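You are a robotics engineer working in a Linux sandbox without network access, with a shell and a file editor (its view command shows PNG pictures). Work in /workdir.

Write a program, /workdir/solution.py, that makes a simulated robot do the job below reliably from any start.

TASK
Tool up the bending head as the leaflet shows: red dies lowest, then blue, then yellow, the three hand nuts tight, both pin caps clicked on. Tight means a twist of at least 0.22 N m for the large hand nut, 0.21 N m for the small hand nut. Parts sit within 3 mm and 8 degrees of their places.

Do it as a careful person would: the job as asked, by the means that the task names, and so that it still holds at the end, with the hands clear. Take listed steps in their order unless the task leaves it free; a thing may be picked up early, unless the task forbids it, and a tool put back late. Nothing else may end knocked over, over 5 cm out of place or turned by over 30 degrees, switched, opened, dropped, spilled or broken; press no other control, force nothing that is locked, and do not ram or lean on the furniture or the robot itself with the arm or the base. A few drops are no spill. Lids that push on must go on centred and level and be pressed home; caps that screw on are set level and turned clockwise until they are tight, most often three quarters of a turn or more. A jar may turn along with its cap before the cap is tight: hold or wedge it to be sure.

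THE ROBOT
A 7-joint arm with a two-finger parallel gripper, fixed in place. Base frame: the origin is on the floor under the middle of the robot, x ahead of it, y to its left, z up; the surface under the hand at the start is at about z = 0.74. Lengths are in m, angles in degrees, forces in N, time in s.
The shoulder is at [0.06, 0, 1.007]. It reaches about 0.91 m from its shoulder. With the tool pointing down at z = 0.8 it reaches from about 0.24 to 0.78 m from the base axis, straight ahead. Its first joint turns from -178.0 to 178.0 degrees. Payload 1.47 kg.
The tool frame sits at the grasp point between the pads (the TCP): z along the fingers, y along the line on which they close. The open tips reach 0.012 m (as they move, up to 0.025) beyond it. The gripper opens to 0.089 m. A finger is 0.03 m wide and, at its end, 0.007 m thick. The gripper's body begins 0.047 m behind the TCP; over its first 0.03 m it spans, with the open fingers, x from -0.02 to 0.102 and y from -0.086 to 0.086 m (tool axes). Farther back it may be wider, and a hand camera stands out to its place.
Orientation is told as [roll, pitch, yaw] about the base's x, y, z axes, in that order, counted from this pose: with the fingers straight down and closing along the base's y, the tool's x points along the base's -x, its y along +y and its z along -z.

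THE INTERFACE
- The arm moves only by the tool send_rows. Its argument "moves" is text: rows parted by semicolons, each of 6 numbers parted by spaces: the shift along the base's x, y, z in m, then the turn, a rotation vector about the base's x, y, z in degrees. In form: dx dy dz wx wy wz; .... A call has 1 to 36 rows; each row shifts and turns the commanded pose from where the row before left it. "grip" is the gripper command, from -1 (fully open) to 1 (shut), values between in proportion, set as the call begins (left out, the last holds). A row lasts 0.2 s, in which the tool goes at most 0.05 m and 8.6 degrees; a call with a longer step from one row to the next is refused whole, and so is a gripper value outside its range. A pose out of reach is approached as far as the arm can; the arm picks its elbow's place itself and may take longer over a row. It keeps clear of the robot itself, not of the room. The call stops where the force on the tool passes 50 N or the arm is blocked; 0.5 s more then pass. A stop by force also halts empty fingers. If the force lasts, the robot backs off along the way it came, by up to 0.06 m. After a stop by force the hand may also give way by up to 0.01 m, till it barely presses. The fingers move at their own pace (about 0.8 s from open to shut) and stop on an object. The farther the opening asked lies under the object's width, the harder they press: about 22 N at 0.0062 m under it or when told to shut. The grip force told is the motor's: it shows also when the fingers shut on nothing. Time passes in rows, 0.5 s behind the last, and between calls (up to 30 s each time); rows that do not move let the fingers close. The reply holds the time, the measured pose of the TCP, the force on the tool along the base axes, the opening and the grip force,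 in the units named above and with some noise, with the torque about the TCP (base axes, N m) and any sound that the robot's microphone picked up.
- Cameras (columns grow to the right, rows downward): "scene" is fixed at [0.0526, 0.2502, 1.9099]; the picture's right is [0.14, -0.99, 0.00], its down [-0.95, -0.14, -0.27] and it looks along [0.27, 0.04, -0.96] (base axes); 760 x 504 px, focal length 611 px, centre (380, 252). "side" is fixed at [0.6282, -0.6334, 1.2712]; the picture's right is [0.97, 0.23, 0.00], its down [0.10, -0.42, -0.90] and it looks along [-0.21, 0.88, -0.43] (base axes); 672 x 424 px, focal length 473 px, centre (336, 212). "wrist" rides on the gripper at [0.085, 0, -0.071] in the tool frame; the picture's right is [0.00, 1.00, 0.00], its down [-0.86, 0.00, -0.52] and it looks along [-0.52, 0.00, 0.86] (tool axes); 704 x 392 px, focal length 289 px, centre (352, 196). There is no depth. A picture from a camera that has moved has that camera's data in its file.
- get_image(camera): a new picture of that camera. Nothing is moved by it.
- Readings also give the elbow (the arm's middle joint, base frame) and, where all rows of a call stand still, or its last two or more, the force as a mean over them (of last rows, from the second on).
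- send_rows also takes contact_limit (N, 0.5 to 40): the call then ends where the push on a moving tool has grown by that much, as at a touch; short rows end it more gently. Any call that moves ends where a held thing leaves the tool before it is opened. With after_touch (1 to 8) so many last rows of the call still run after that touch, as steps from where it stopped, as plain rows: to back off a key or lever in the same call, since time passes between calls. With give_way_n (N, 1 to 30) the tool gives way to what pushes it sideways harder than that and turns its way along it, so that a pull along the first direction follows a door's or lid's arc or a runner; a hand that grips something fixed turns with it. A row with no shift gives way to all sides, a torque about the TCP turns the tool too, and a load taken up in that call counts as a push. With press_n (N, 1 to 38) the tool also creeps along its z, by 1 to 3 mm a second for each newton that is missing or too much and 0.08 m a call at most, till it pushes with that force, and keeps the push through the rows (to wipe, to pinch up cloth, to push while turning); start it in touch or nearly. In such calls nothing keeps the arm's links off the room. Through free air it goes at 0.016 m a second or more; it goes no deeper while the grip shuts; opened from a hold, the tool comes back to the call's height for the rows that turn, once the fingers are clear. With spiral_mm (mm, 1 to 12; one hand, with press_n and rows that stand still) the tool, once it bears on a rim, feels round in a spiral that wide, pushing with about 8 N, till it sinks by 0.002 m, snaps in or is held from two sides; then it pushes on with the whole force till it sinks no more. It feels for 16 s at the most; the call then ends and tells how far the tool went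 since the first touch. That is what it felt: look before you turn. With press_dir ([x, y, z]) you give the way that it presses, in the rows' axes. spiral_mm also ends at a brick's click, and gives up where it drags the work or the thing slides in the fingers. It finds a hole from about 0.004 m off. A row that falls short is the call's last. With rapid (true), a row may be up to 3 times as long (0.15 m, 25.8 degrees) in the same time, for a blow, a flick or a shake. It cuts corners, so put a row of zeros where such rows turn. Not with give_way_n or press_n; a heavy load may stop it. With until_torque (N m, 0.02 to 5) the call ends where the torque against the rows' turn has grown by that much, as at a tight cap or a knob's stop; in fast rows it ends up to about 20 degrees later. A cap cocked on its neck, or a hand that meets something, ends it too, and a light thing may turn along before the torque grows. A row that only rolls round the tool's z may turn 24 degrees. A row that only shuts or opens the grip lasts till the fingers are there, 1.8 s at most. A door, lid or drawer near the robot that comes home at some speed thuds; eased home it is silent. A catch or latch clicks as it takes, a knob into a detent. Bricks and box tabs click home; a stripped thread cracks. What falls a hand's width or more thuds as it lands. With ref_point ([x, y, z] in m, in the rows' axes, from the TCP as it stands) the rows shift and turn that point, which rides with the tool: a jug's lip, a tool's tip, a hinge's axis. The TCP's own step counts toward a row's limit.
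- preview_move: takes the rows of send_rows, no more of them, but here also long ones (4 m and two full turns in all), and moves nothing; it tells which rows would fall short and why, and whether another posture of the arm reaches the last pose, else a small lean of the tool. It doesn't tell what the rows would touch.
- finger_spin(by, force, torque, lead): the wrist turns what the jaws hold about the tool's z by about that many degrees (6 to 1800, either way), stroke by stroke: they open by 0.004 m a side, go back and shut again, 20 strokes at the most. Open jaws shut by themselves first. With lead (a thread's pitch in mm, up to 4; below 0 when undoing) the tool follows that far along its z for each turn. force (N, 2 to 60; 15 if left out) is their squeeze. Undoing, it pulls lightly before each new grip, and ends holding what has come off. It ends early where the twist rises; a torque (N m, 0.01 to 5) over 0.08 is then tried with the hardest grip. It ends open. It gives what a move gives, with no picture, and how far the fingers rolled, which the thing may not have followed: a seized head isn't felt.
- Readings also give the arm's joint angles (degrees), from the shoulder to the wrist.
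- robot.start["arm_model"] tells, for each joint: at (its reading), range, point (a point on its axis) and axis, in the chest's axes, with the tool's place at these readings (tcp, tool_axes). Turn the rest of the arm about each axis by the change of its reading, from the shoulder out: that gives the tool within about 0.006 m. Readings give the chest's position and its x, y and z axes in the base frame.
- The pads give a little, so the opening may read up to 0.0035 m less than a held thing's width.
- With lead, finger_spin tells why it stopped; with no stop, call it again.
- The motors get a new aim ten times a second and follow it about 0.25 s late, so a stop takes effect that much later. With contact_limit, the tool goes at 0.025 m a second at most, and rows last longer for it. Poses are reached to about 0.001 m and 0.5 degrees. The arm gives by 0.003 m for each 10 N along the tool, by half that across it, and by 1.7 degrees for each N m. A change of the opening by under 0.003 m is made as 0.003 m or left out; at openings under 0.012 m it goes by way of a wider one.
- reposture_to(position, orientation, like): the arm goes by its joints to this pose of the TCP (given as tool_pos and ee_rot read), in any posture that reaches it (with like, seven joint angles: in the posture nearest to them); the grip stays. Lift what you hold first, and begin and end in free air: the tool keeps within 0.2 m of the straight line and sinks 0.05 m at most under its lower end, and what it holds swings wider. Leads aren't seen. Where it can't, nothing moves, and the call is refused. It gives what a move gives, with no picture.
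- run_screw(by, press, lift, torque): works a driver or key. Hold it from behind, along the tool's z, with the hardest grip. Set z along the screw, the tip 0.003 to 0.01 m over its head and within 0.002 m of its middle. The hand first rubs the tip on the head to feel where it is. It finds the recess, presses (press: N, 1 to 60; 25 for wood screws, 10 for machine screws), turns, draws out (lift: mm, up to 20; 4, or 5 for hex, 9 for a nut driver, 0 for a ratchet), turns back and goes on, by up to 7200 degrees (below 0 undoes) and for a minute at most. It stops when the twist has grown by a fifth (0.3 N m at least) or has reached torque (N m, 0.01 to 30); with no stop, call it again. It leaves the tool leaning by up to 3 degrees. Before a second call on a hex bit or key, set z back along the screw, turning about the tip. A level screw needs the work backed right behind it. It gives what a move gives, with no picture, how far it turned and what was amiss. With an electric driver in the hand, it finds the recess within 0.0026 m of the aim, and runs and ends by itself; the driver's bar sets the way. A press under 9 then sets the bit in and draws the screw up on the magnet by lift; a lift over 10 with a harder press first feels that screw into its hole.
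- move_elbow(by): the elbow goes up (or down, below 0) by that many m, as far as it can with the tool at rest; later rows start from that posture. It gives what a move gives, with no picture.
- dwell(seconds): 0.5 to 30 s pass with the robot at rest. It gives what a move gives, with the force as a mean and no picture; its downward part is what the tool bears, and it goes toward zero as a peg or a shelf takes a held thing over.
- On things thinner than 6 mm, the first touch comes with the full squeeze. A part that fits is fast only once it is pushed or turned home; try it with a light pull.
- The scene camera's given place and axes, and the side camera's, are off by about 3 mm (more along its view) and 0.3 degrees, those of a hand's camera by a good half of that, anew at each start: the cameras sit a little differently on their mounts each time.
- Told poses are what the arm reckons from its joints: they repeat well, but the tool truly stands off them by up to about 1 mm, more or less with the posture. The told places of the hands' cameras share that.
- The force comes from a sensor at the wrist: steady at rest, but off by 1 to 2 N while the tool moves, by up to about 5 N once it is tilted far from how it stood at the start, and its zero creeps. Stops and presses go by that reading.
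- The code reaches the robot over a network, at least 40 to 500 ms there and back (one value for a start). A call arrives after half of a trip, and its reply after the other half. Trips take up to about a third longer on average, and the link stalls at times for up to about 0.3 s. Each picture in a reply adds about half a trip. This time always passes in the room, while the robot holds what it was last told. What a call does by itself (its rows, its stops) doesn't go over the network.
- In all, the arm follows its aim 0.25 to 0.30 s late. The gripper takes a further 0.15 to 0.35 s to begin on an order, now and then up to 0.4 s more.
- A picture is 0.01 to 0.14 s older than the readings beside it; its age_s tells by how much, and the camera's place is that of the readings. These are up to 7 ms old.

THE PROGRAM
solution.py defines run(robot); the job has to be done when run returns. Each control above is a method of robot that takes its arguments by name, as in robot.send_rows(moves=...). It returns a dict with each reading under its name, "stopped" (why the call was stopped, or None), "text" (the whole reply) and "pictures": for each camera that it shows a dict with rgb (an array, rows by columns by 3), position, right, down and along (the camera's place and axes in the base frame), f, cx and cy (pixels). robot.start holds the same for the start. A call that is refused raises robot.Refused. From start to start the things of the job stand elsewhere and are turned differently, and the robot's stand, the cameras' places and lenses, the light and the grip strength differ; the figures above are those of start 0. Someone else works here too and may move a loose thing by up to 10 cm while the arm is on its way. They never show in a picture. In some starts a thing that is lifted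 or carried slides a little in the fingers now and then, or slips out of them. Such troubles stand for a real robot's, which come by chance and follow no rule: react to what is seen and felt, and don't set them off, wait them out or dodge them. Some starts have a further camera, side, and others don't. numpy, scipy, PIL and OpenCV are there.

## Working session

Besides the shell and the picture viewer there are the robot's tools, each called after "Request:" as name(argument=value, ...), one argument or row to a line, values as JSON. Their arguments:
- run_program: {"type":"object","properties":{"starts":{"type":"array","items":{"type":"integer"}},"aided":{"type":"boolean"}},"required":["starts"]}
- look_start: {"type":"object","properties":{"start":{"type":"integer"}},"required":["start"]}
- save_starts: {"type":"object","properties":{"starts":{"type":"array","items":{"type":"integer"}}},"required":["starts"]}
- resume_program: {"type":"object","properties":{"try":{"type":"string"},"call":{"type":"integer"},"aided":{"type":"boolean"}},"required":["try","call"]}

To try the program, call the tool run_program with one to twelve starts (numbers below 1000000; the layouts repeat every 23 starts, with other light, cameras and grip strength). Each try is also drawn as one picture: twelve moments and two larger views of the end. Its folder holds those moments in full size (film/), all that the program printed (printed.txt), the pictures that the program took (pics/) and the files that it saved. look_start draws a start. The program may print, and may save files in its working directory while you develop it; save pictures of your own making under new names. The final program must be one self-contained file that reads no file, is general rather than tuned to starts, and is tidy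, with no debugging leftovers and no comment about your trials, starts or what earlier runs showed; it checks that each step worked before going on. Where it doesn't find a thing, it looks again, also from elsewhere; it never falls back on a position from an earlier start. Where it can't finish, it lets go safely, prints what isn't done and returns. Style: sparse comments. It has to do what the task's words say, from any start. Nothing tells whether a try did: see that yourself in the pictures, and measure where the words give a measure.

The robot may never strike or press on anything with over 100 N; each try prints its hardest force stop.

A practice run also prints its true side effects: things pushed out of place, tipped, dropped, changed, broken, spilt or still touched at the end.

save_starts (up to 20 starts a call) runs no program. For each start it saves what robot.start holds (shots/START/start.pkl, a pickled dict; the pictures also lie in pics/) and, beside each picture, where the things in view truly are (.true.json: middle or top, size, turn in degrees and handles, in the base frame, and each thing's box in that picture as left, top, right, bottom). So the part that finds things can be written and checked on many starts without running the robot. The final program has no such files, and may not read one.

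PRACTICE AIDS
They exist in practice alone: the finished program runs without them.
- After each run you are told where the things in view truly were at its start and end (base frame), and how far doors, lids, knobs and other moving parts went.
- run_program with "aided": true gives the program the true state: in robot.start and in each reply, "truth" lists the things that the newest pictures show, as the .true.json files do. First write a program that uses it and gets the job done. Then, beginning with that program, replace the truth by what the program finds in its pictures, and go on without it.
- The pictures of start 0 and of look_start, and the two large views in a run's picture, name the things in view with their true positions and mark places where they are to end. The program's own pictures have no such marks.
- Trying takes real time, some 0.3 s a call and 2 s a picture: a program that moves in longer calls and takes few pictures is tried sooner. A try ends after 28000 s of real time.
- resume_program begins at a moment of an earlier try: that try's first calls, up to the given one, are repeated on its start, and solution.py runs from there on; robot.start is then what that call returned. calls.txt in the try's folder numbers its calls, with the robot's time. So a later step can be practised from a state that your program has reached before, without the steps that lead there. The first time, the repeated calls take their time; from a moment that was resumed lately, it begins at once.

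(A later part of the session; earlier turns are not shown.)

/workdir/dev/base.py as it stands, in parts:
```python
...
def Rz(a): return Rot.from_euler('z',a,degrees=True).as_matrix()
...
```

```bash
cd /workdir; head -40 runs/004_start0/printed.txt | cut -c1-200; cat > dev/mont.py <<'EOF'
import cv2,numpy as np,pickle,sys
def mont(ims,cols,out):
    ims=list(ims)
    h=max(i.shape[0] for i in ims); w=max(i.shape[1] for i in ims)
    ims=[cv2.copyMakeBorder(i,0,h-i.shape[0],0,w-i.shape[1],0) for i in ims]
    while len(ims)%cols: ims.append(ims[0]*0)
    cv2.imwrite(out,np.vstack([np.hstack(ims[i:i+cols]) for i in range(0,len(ims),cols)]))
def bgr(P): return cv2.cvtColor(P['rgb'],cv2.COLOR_RGB2BGR)
def lab(im,t):
    im=np.ascontiguousarray(im); cv2.putText(im,str(t),(4,16),0,0.55,(0,255,255),1); return im
EOF
python3 -c "
import sys; sys.path.insert(0,'dev')
from mont import *
S=pickle.load(open('runs/004_start0/shots.pkl','rb'))
print([(i,s['tag']) for i,s in enumerate(S)])
H=[lab(bgr(s)[::-1,::-1],i) for i,s in enumerate(S) if s['tag']=='head']
mont(H[:8],2,'tmp/a.png'); mont(H[8:],2,'tmp/b.png')
"
```

```text
head 86 31.1 [ 0.0002  0.0005 -0.0001] [ 0.2 -0.2  0.4] [46.9, 6.0, -7.0, 116.0, 1.2, 57.9, 132.9] [ 40.   6.   0. 116.  -0.  58. 134.] None [0.2, -0.2, -0.3] 7.2
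head 131 31.1 [-0.0002  0.0005  0.0015] [-0.2  0.1  0.3] [43.9, 8.1, -4.3, 113.2, 0.6, 58.5, 88.0] [ 40.   8.   0. 113.  -0.  59.  89.] None [0.1, -0.1, 0.8] 11.2
head 176 31.1 [0.0001 0.0004 0.0005] [0. 0. 0.] [40.9, 10.7, -0.7, 109.9, 0.2, 59.4, 44.2] [ 40.  11.   0. 110.  -0.  59.  44.] None [0.6, -0.3, 0.0] 15.2
head 221 31.1 [-0.0002 -0.      0.0002] [ 0.  -0.1 -0.1] [38.2, 11.7, 3.8, 108.6, -0.9, 59.8, 1.5] [ 42.  12.   0. 109.  -0.  60.   1.] None [0.1, -0.4, -0.3] 19.1
head 266 31.1 [ 0.      0.0004 -0.0006] [ 0.1  0.  -0.3] [40.9, 10.7, 2.5, 110.1, -0.7, 59.1, -41.9] [ 43.  11.   0. 110.  -0.  59. -43.] None [0.1, 0.1, -0.1] 23.4
head 311 31.1 [ 0.0003 -0.0001  0.0003] [0.  0.1 0. ] [37.6, 8.5, 6.6, 112.9, -1.1, 58.7, -86.4] [ 44.   8.   0. 113.  -0.  59. -87.] None [-0.1, 0.0, 0.3] 27.4
head 356 31.1 [ 0.0001 -0.0004 -0.    ] [ 0.   0.1 -0.1] [34.4, 6.1, 9.1, 116.0, -1.1, 58.1, -131.9] [  43.    6.    0.  116.   -0.   58. -133.] None [0.1, 0.2, 0.1] 31.4
time: 31.4
tool_pos: [0.4168, 0.3359, 0.9302]
ee_rot: [0.0, 0.1, -4.1]
ft_force: [0.1, 0.2, 0.1]
torque: [-0.03, 0.02, 0.0]
gripper_width: 0.0887
grasp_force: 0.1
joint angles: [34.4, 6.1, 9.1, 116.0, -1.1, 58.1, -131.9]
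elbow: [0.1231, 0.0539, 1.293]
joints allow a turn about the tool's z of: [310.0, -40.0]
chest position: [-0.0001, -0.0001, 1.0072]
chest axes: [[1.0, 0.0, 0.0], [0.0, 1.0, 0.0], [0.0, 0.0, 1.0]]
head 86 62 [-0.0001  0.0001 -0.0006] [ 0.1 -0.   0. ] [25.0, -8.1, 1.2, 139.8, 43.7, 40.3, 88.1] [ 26.  -8.   0. 140.  43.  40.  88.] None [0.3, 0.3, 0.1] 39.0
head 131 62 [-0.0002  0.0003  0.0003] [-0.1 -0.   0.1] [21.5, 17.1, -0.5, 105.0, 30.7, 72.1, 56.6] [ 21.  17.   0. 105.  30.  72.  57.] None [1.2, 0.0, 0.8] 42.8
skip head 221 62
head 311 62 [ 0.0002 -0.0002  0.0003] [ 0.2 -0.1 -0.2] [60.2, 18.1, 2.5, 103.7, -30.8, 73.4, -55.2] [ 62.  18.   0. 104. -30.  73. -56.] None [-0.6, 0.1, -0.1] 48.2
head 356 62 [-0.0002  0.0008  0.0003] [ 0.3 -0.   0. ] [54.4, -7.5, 3.4, 139.0, -42.7, 40.8, -87.1] [ 58.  -7.   0. 139. -43.  41. -87.] None [-0.7, 0.1, 0.0] 52.0
head 131 5 [-0.0003 -0.0009 -0.    ] [-0.2  0.1 -0.1] [51.7, 12.5, 4.5, 108.0, -28.2, 69.3, 117.7] [ 56.  13.   0. 108. -27.  69. 117.] None [-0.4, -0.1, -0.4] 59.3
head 221 5 [ 0.0003 -0.0006  0.0008] [-0.1 -0.1  0. ] [42.4, -11.7, -0.7, 144.7, -1.0, 21.0, 1.6] [ 42. -12.   0. 145.  -1.  21.   2.] None [-0.4, 0.0, -0.5] 64.7
head 311 5 [-0.0002  0.0007 -0.0001] [-0.2  0.1  0.2] [29.7, 12.3, -2.2, 108.3, 27.9, 68.7, -116.2] [  28.   12.    0.  109.   27.   68. -116.] None [0.8, -0.4, 0.4] 70.0
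medium bend die 274.5933844630088 10 [0.0003 0.0002 0.    ] [ 0.   -0.1   0.01] [93.0, 21.6, 1.4, 127.3, -2.0, 10.1, 1.5] [ 95.  22.   0. 127.   0.  10.  -0.] None [0.4, 0.2, 0.6] 75.9
medium bend die 154.59338446300882 35 [-0.0006  0.0004  0.0014] [-0.1   0.2   0.11] [92.0, 31.8, 2.4, 100.4, 2.6, 46.0, 117.5] [ 94.  32.   0. 100.   5.  46. 116.] None [0.1, 0.1, 0.3] 82.5
medium bend die 274.5933844630088 35 [-0.0001 -0.0006 -0.0007] [-0.1  -0.   -0.19] [93.7, 34.6, 1.1, 94.6, -0.6, 54.7, 0.5] [95. 35.  0. 94.  0. 55. -0.] None [-0.2, -0.3, -0.1] 89.5
medium bend die 394.5933844630088 35 [0.0004 0.0003 0.0001] [-0.1  -0.   -0.09] [92.7, 32.0, 3.0, 100.3, -7.0, 46.1, -114.6] [  95.   32.    0.  100.   -5.   46. -116.] None [-0.3, 0.1, 0.7] 96.3
small clamp die 260.76444090683407 10 [-0.0002 -0.0006 -0.0003] [0.   0.   0.04] [80.6, -9.4, 1.3, 170.9, 4.1, -2.7, -2.9] [ 81.  -9.   0. 171.   0.  -3.  -0.] None [0.1, -0.4, -0.4] 102.9
small clamp die 140.76444090683407 35 [-0.0003  0.0009  0.0001] [-0.1   0.2   0.34] [73.8, -1.6, 6.6, 149.4, 6.6, 30.5, 113.6] [ 80.  -2.   0. 150.   7.  30. 114.] None [0.0, -0.2, -0.1] 109.5
small clamp die 260.76444090683407 35 [-0.      0.      0.0002] [ 0.1  -0.2  -0.16] [76.2, 0.4, 4.6, 145.3, -0.2, 38.4, 0.3] [ 81.   0.   0. 145.  -0.  38.  -0.] None [0.3, 0.1, -0.2] 116.1
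small clamp die 380.76444090683407 35 [ 0.0012 -0.0008 -0.0002] [-0.2   0.1   0.04] [80.3, -1.7, 0.9, 149.4, -6.7, 30.7, -113.9] [  81.   -2.    0.  150.   -7.   30. -114.] None [0.0, 0.0, 0.2] 122.7
small wiper die 178.12212255271464 10 [0.0003 0.0001 0.0005] [ 0.1  -0.2   0.18] [-1.4, -0.5, -0.8, 160.4, -1.3, -0.8, 0.9] [ -2.  -0.   0. 161.  -0.  -1.   0.] None [-0.7, 0.2, 0.0] 129.2
small wiper die 58.12212255271464 35 [ 0.0006  0.0006 -0.0004] [0.4  0.3  0.08] [-5.2, 7.3, 2.8, 138.1, 5.5, 33.3, 114.7] [ -2.   7.   0. 139.   6.  33. 114.] None [0.0, 0.3, 0.1] 137.4
small wiper die 178.12212255271464 35 [ 0.0006 -0.0001 -0.0003] [ 0.   -0.1  -0.12] [1.4, 9.2, -3.2, 134.0, 0.9, 40.8, -0.6] [ -2.   9.   0. 134.   0.  41.   0.] None [0.2, 0.1, 0.0] 144.0
small wiper die 298.12212255271464 35 [ 0.0005 -0.0005  0.0012] [ 0.    0.1  -0.12] [1.8, 6.9, -3.1, 138.4, -5.5, 32.9, -114.7] [  -1.    7.    0.  139.   -6.   33. -114.] None [0.1, 0.4, 0.8] 150.7
large pressure die 189.83491735453433 10 [ 0.0007 -0.0001 -0.0006] [ 0.1  -0.1   0.07] [4.1, 17.3, 4.9, 133.8, -7.2, 8.0, 5.5] [ 10.  17.   0. 134.  -0.   8.   0.] None [-0.8, -0.2, 0.0] 157.4
[(0, 'head'), (1, 'head'), (2, 'head'), (3, 'head'), (4, 'head'), (5, 'head'), (6, 'head'), (7, 'head'), (8, 'head'), (9, 'head'), (10, 'head'), (11, 'head'), (12, 'head'), (13, 'head'), (14, 'medium bend die'), (15, 'medium bend die'), (16, 'medium bend die'), (17, 'medium bend die'), (18, 'small clamp die'), (19, 'small clamp die'), (20, 'small clamp die'), (21, 'small clamp die'), (22, 'small wiper die'), (23, 'small wiper die'), (24, 'small wiper die'), (25, 'small wiper die'), (26, 'large pressure die'), (27, 'large pressure die'), (28, 'large pressure die'), (29, 'large pressure die'), (30, 'tie bar'), (31, 'tie bar'), (32, 'tie bar'),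 (33, 'tie bar'), (34, 'drive pin'), (35, 'drive pin'), (36, 'drive pin'), (37, 'small hand nut'), (38, 'small hand nut'), (39, 'small hand nut'), (40, 'small hand nut'), (41, 'large hand nut'), (42, 'large hand nut'), (43, 'large hand nut'), (44, 'cap'), (45, 'cap'), (46, 'cap'), (47, 'cap')]
```

View /workdir/tmp/a.png

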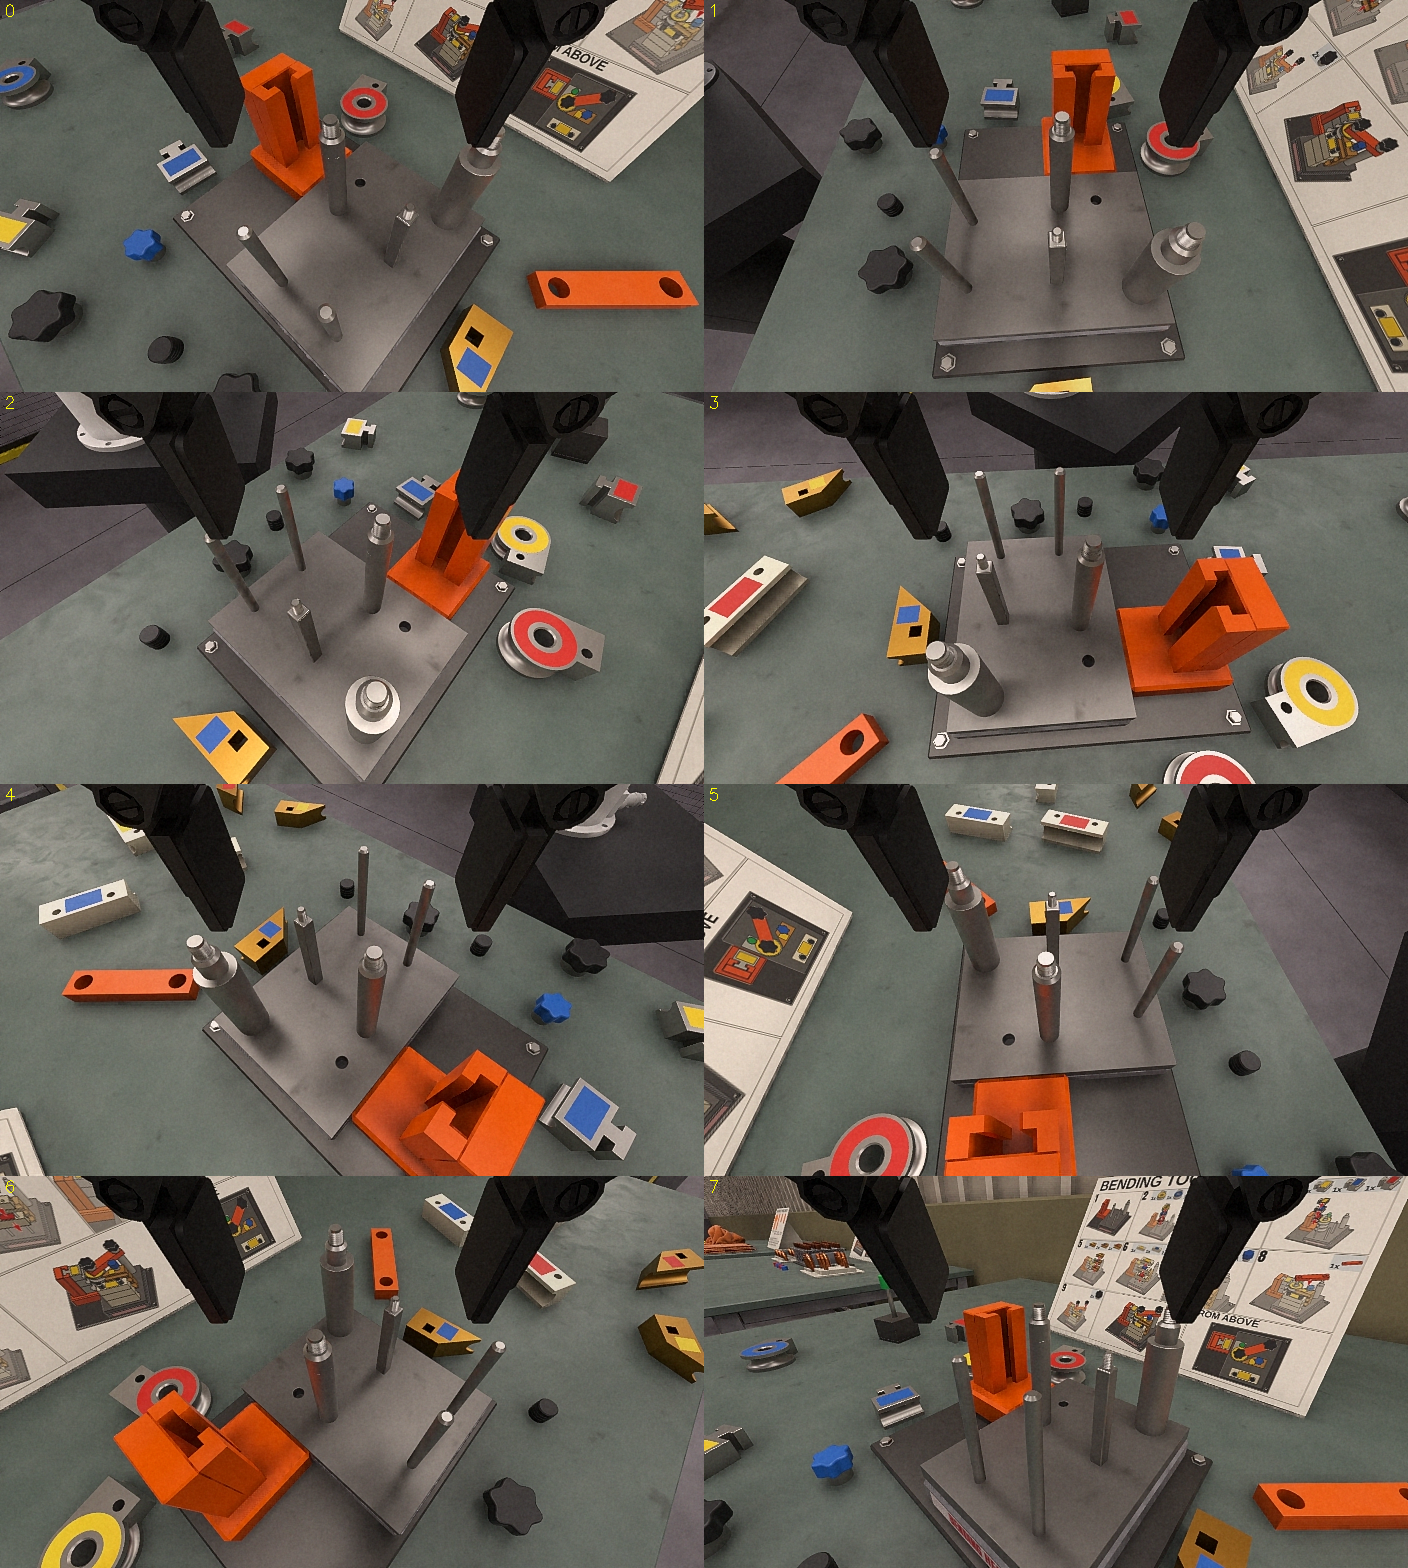

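View /workdir/tmp/b.png

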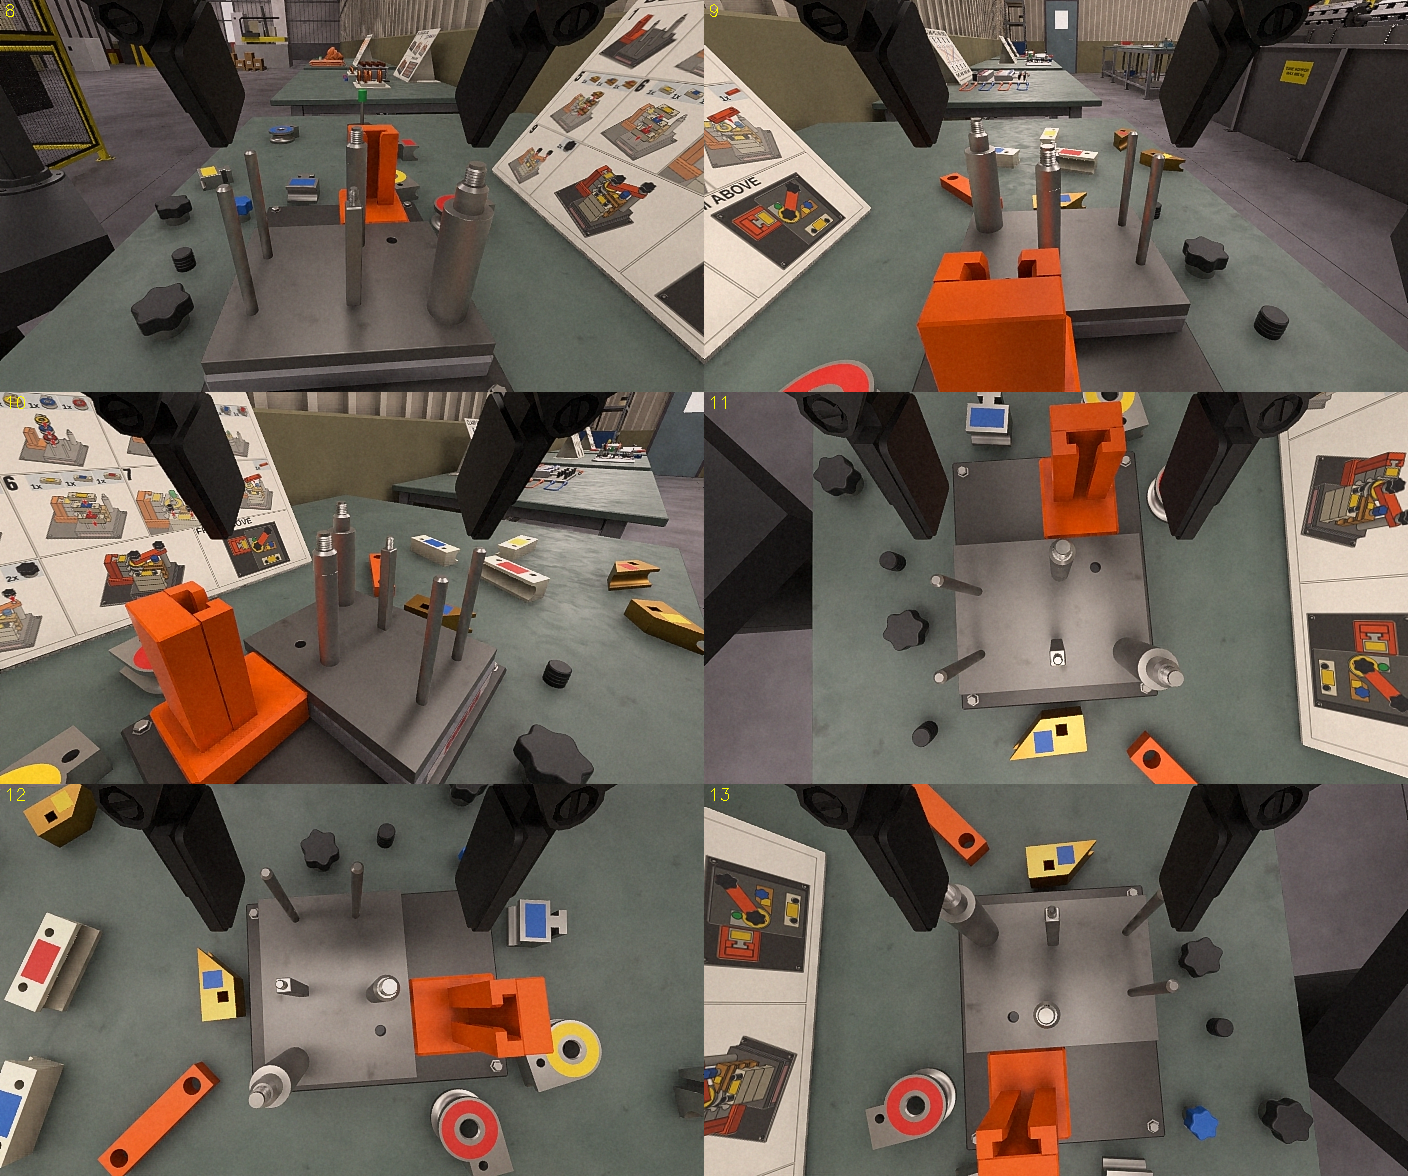

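```bash
cd /workdir; python3 -c "
import sys; sys.path.insert(0,'dev')
from mont import *
S=pickle.load(open('runs/004_start0/shots.pkl','rb'))
def cr(i,h=100,k=2): return lab(cv2.resize(bgr(S[i])[196-h:196+h,352-h:352+h][::-1,::-1],None,fx=k,fy=k,interpolation=cv2.INTER_CUBIC),i)
mont([cr(i) for i in range(14,30)],4,'tmp/a.png'); mont([cr(i,130,1.53) for i in range(30,37)]+[cr(i,60,3.33) for i in range(37,48)],4,'tmp/b.png')
"
```

```text
(no output)
```

View /workdir/tmp/a.png

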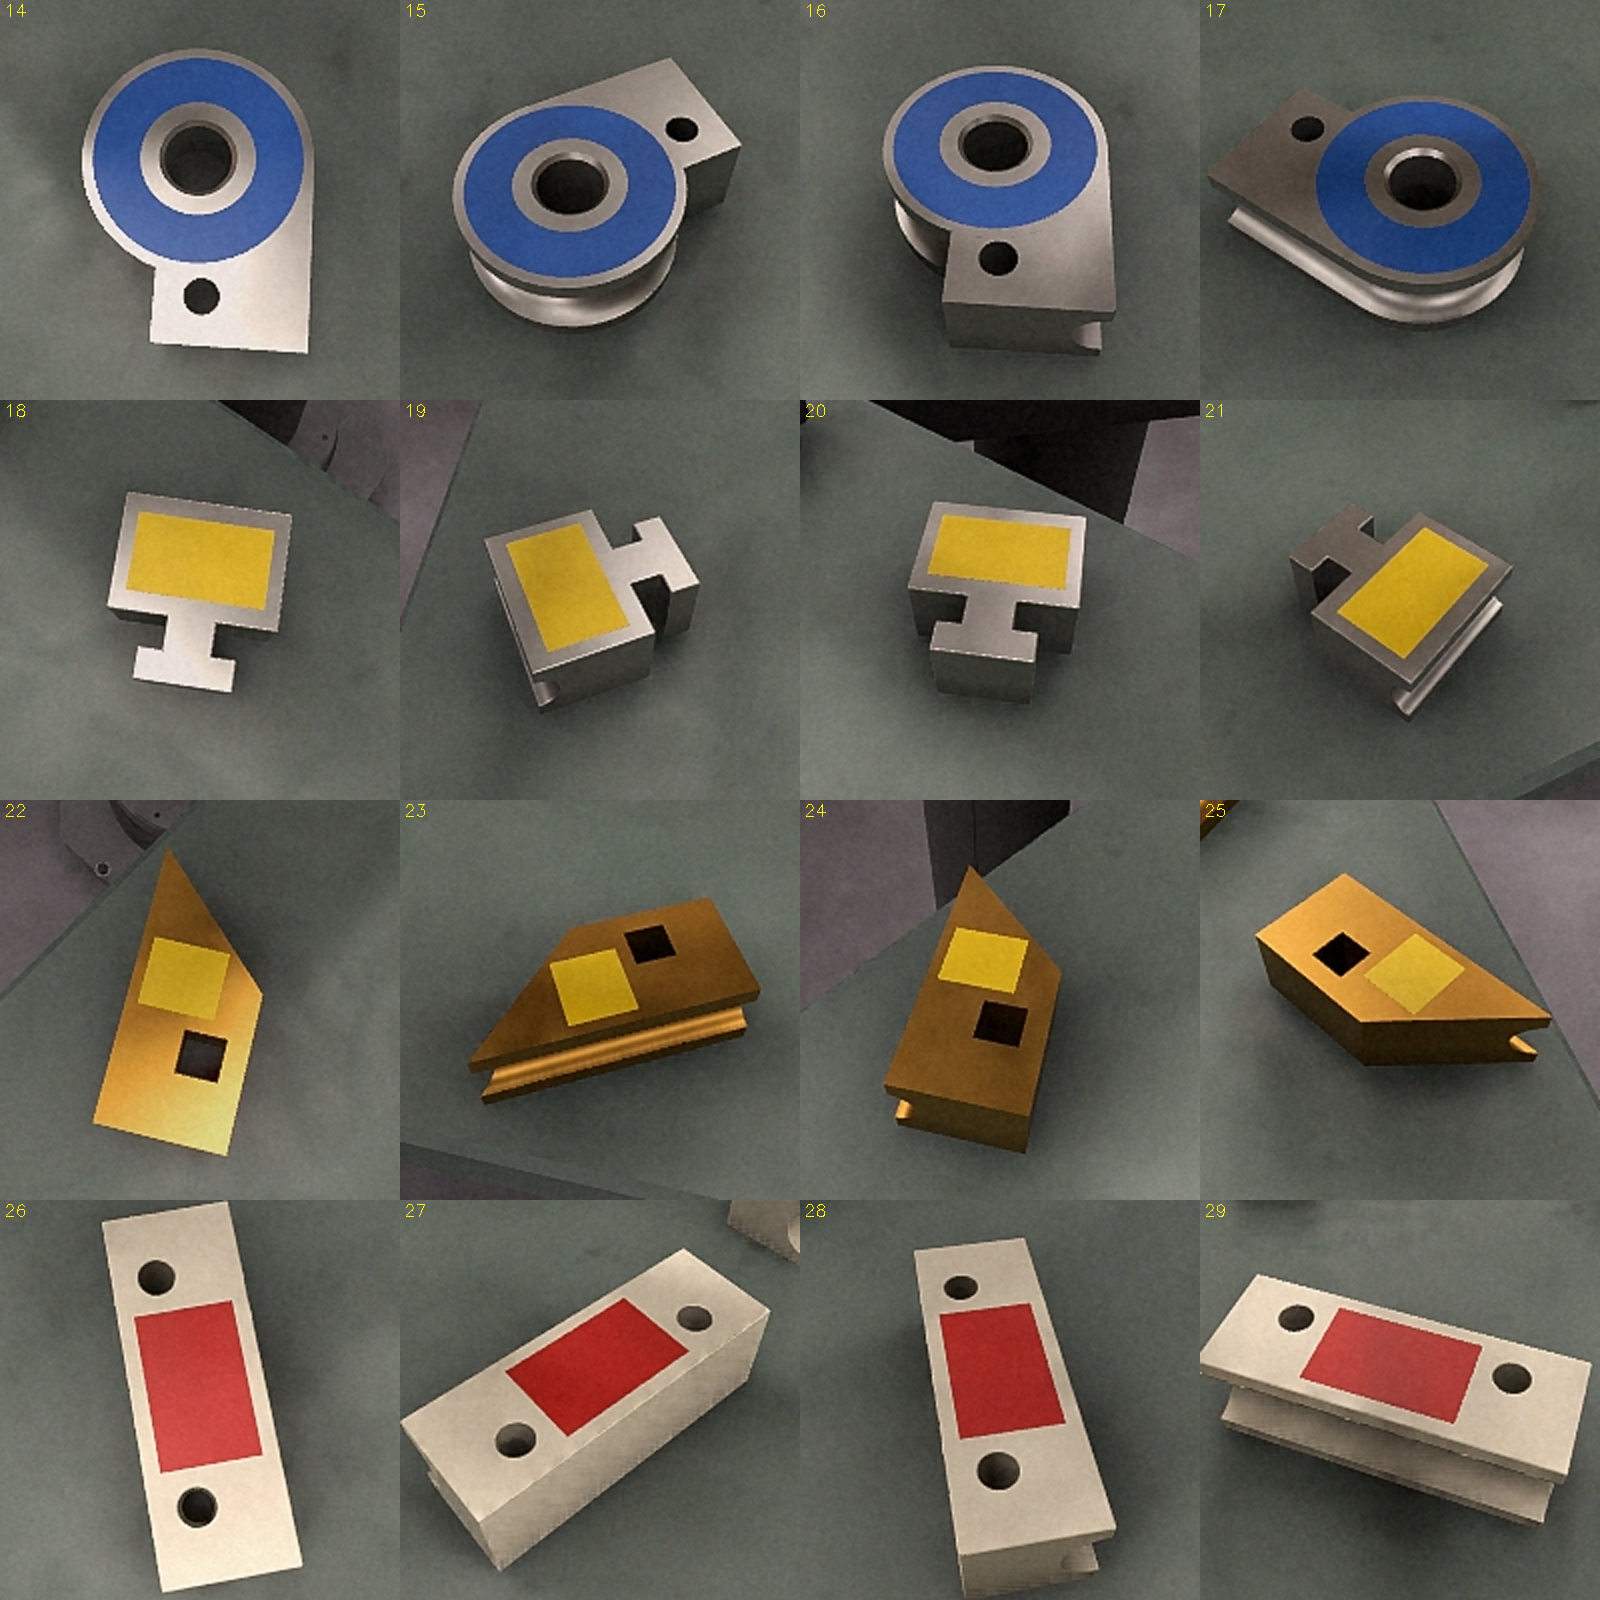

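View /workdir/tmp/b.png

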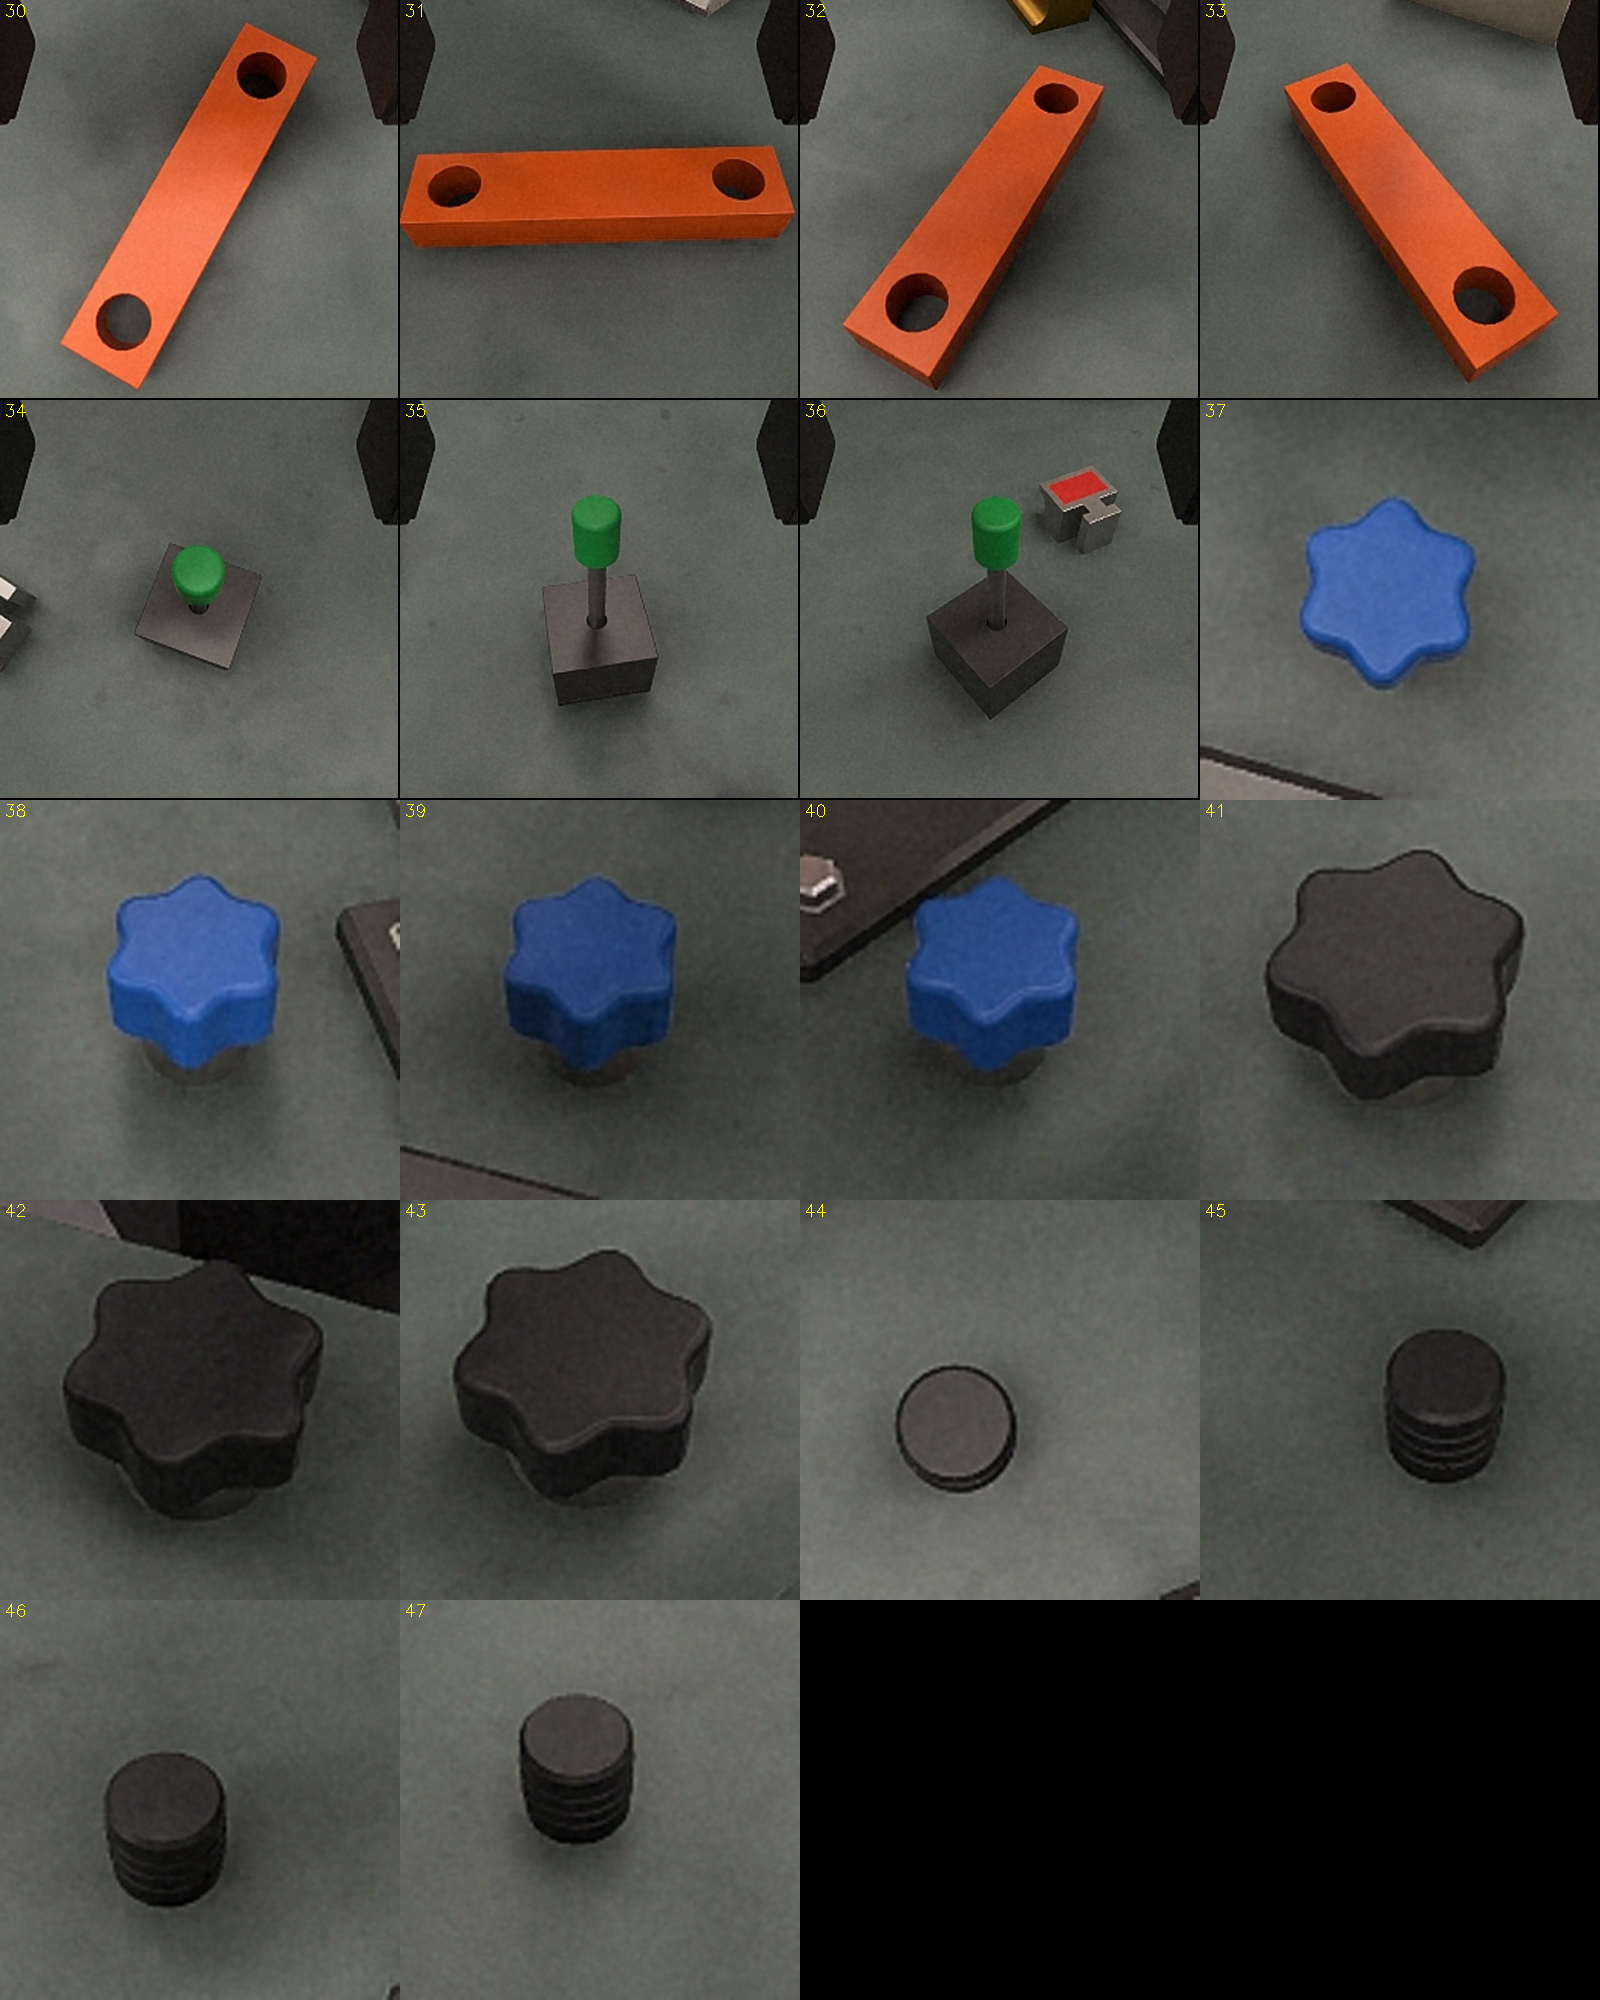

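```bash
cd /workdir; cat > dev/tri.py <<'EOF'
import sys; sys.path.insert(0,'/workdir/dev')
from base import *
S=pickle.load(open('runs/004_start0/shots.pkl','rb'))
def ray(i,x,y):
    P=S[i]; u=703-x%704; v=391-y%392
    d=P['along']+(u+.5-P['cx'])/P['f']*P['right']+(v+.5-P['cy'])/P['f']*P['down']
    return P['position'],d/np.linalg.norm(d)
def tri(obs):
    A=np.zeros((3,3));b=np.zeros(3);rs=[ray(*o) for o in obs]
    for o,d in rs: M=np.eye(3)-np.outer(d,d);A+=M;b+=M@o
    X=np.linalg.solve(A,b)
    return X,max(np.linalg.norm(np.cross(X-o,d)) for o,d in rs)
pts=dict(spindle=[(1,1061,118),(3,1093,540),(5,1046,959),(2,381,520),(4,374,954)],
sq=[(1,1057,233),(3,982,558),(5,1052,895),(2,295,604),(4,300,910)],
tie=[(1,1193,231),(3,937,650),(5,956,873),(2,376,691),(4,194,942)],
pinL=[(1,936,153),(3,1059,471),(5,1177,946),(2,281,489),(4,430,884)],
pinR=[(1,918,243),(3,980,475),(5,1153,880),(4,363,849)],
hole=[(1,1096,200),(3,1089,660),(5,1009,1039),(2,405,626),(4,342,1062)],
pRF=[(1,933,342),(3,967,542)],pRB=[(1,1168,325),(3,947,732)],pLF=[(1,949,179),(3,1107,535),(5,1172,1068)],pLB=[(1,1136,171),(3,1135,718),(5,951,1075)],
bRF=[(1,933,376),(2,198,648)],bRB=[(1,1185,358),(3,929,757)],bLF=[(1,964,126),(3,1181,546)],bLB=[(3,1251,731),(2,515,586)],
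hLF=[(1,1053,52),(3,1253,557),(4,544,1097)],hLB=[(1,1110,49),(3,1288,628)],hRB=[(1,1116,76),(3,1228,633),(4,412,1113)],hRF=[(1,1051,80),(3,1200,559),(4,480,1050)],
fRB=[(1,1115,169),(3,1132,691),(4,352,1112)],fRF=[(1,1043,173),(3,1117,608),(4,408,1047)],fLB=[(3,1234,685)  ,(2,489,564)],
boltRB=[(1,1168,346),(3,940,740),(4,214,1026)],boltLF=[(1,973,133),(3,1174,550),(4,534,1047)],boltLB=[(3,1236,716),(2,502,586)],boltRF=[(1,948,363),(3,961,562),(2,210,647)])
X={k:tri(v) for k,v in pts.items()}
o=X['spindle'][0].copy(); o[2]=0.74
e=X['pRB'][0]-X['pLB'][0]+X['pRF'][0]-X['pLF'][0]; yaw=np.degrees(np.arctan2(e[1],e[0])); print(o,yaw)
for k,(x,r) in X.items(): print(k,np.round(Rz(yaw).T@(x-o)*1000,1),round(r*1000,1))
EOF
python3 dev/tri.py
```

```text
[0.4238893  0.35289384 0.74      ] -45.18696325297254
spindle [  0.   0. 143.] 1.0
sq [ 63.3  -6.4 125.9] 1.0
tie [ 73.6  54.4 141.5] 2.4
pinL [ 11.9 -73.6 131.7] 0.4
pinR [ 67.  -73.3 131.9] 0.7
hole [-3.4 32.9 40.9] 0.6
pRF [101.3 -94.2  39.7] 0.2
pRB [101.2  73.7  32.7] 1.3
pLF [-35.6 -95.1  38.9] 5.2
pLB [-29.7  74.7  43.6] 1.4
bRF [ 122.1 -102.6    6.3] 0.7
bRB [121.6  88.3   9.1] 0.2
bLF [-132.1 -103.3    6. ] 2.6
bLB [-127.9   87.8    8.9] 0.4
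hLF [-99.6   0.5 120.6] 0.7
hLB [-98.1  47.3 121.6] 0.0
hRB [-60.1  46.7 125.5] 4.0
hRF [-68.3  -2.4 117.7] 1.3
fRB [-32.3  55.8  43.5] 2.4
fRF [-34.7 -11.2  39.5] 1.9
fLB [-115.7   55.9   30. ] 1.0
boltRB [113.6  78.1  11.4] 1.9
boltLF [-116.6  -91.2   12.5] 0.5
boltLB [-120.3   77.1    8.4] 0.5
boltRF [114.1 -90.5  13. ] 0.4
```

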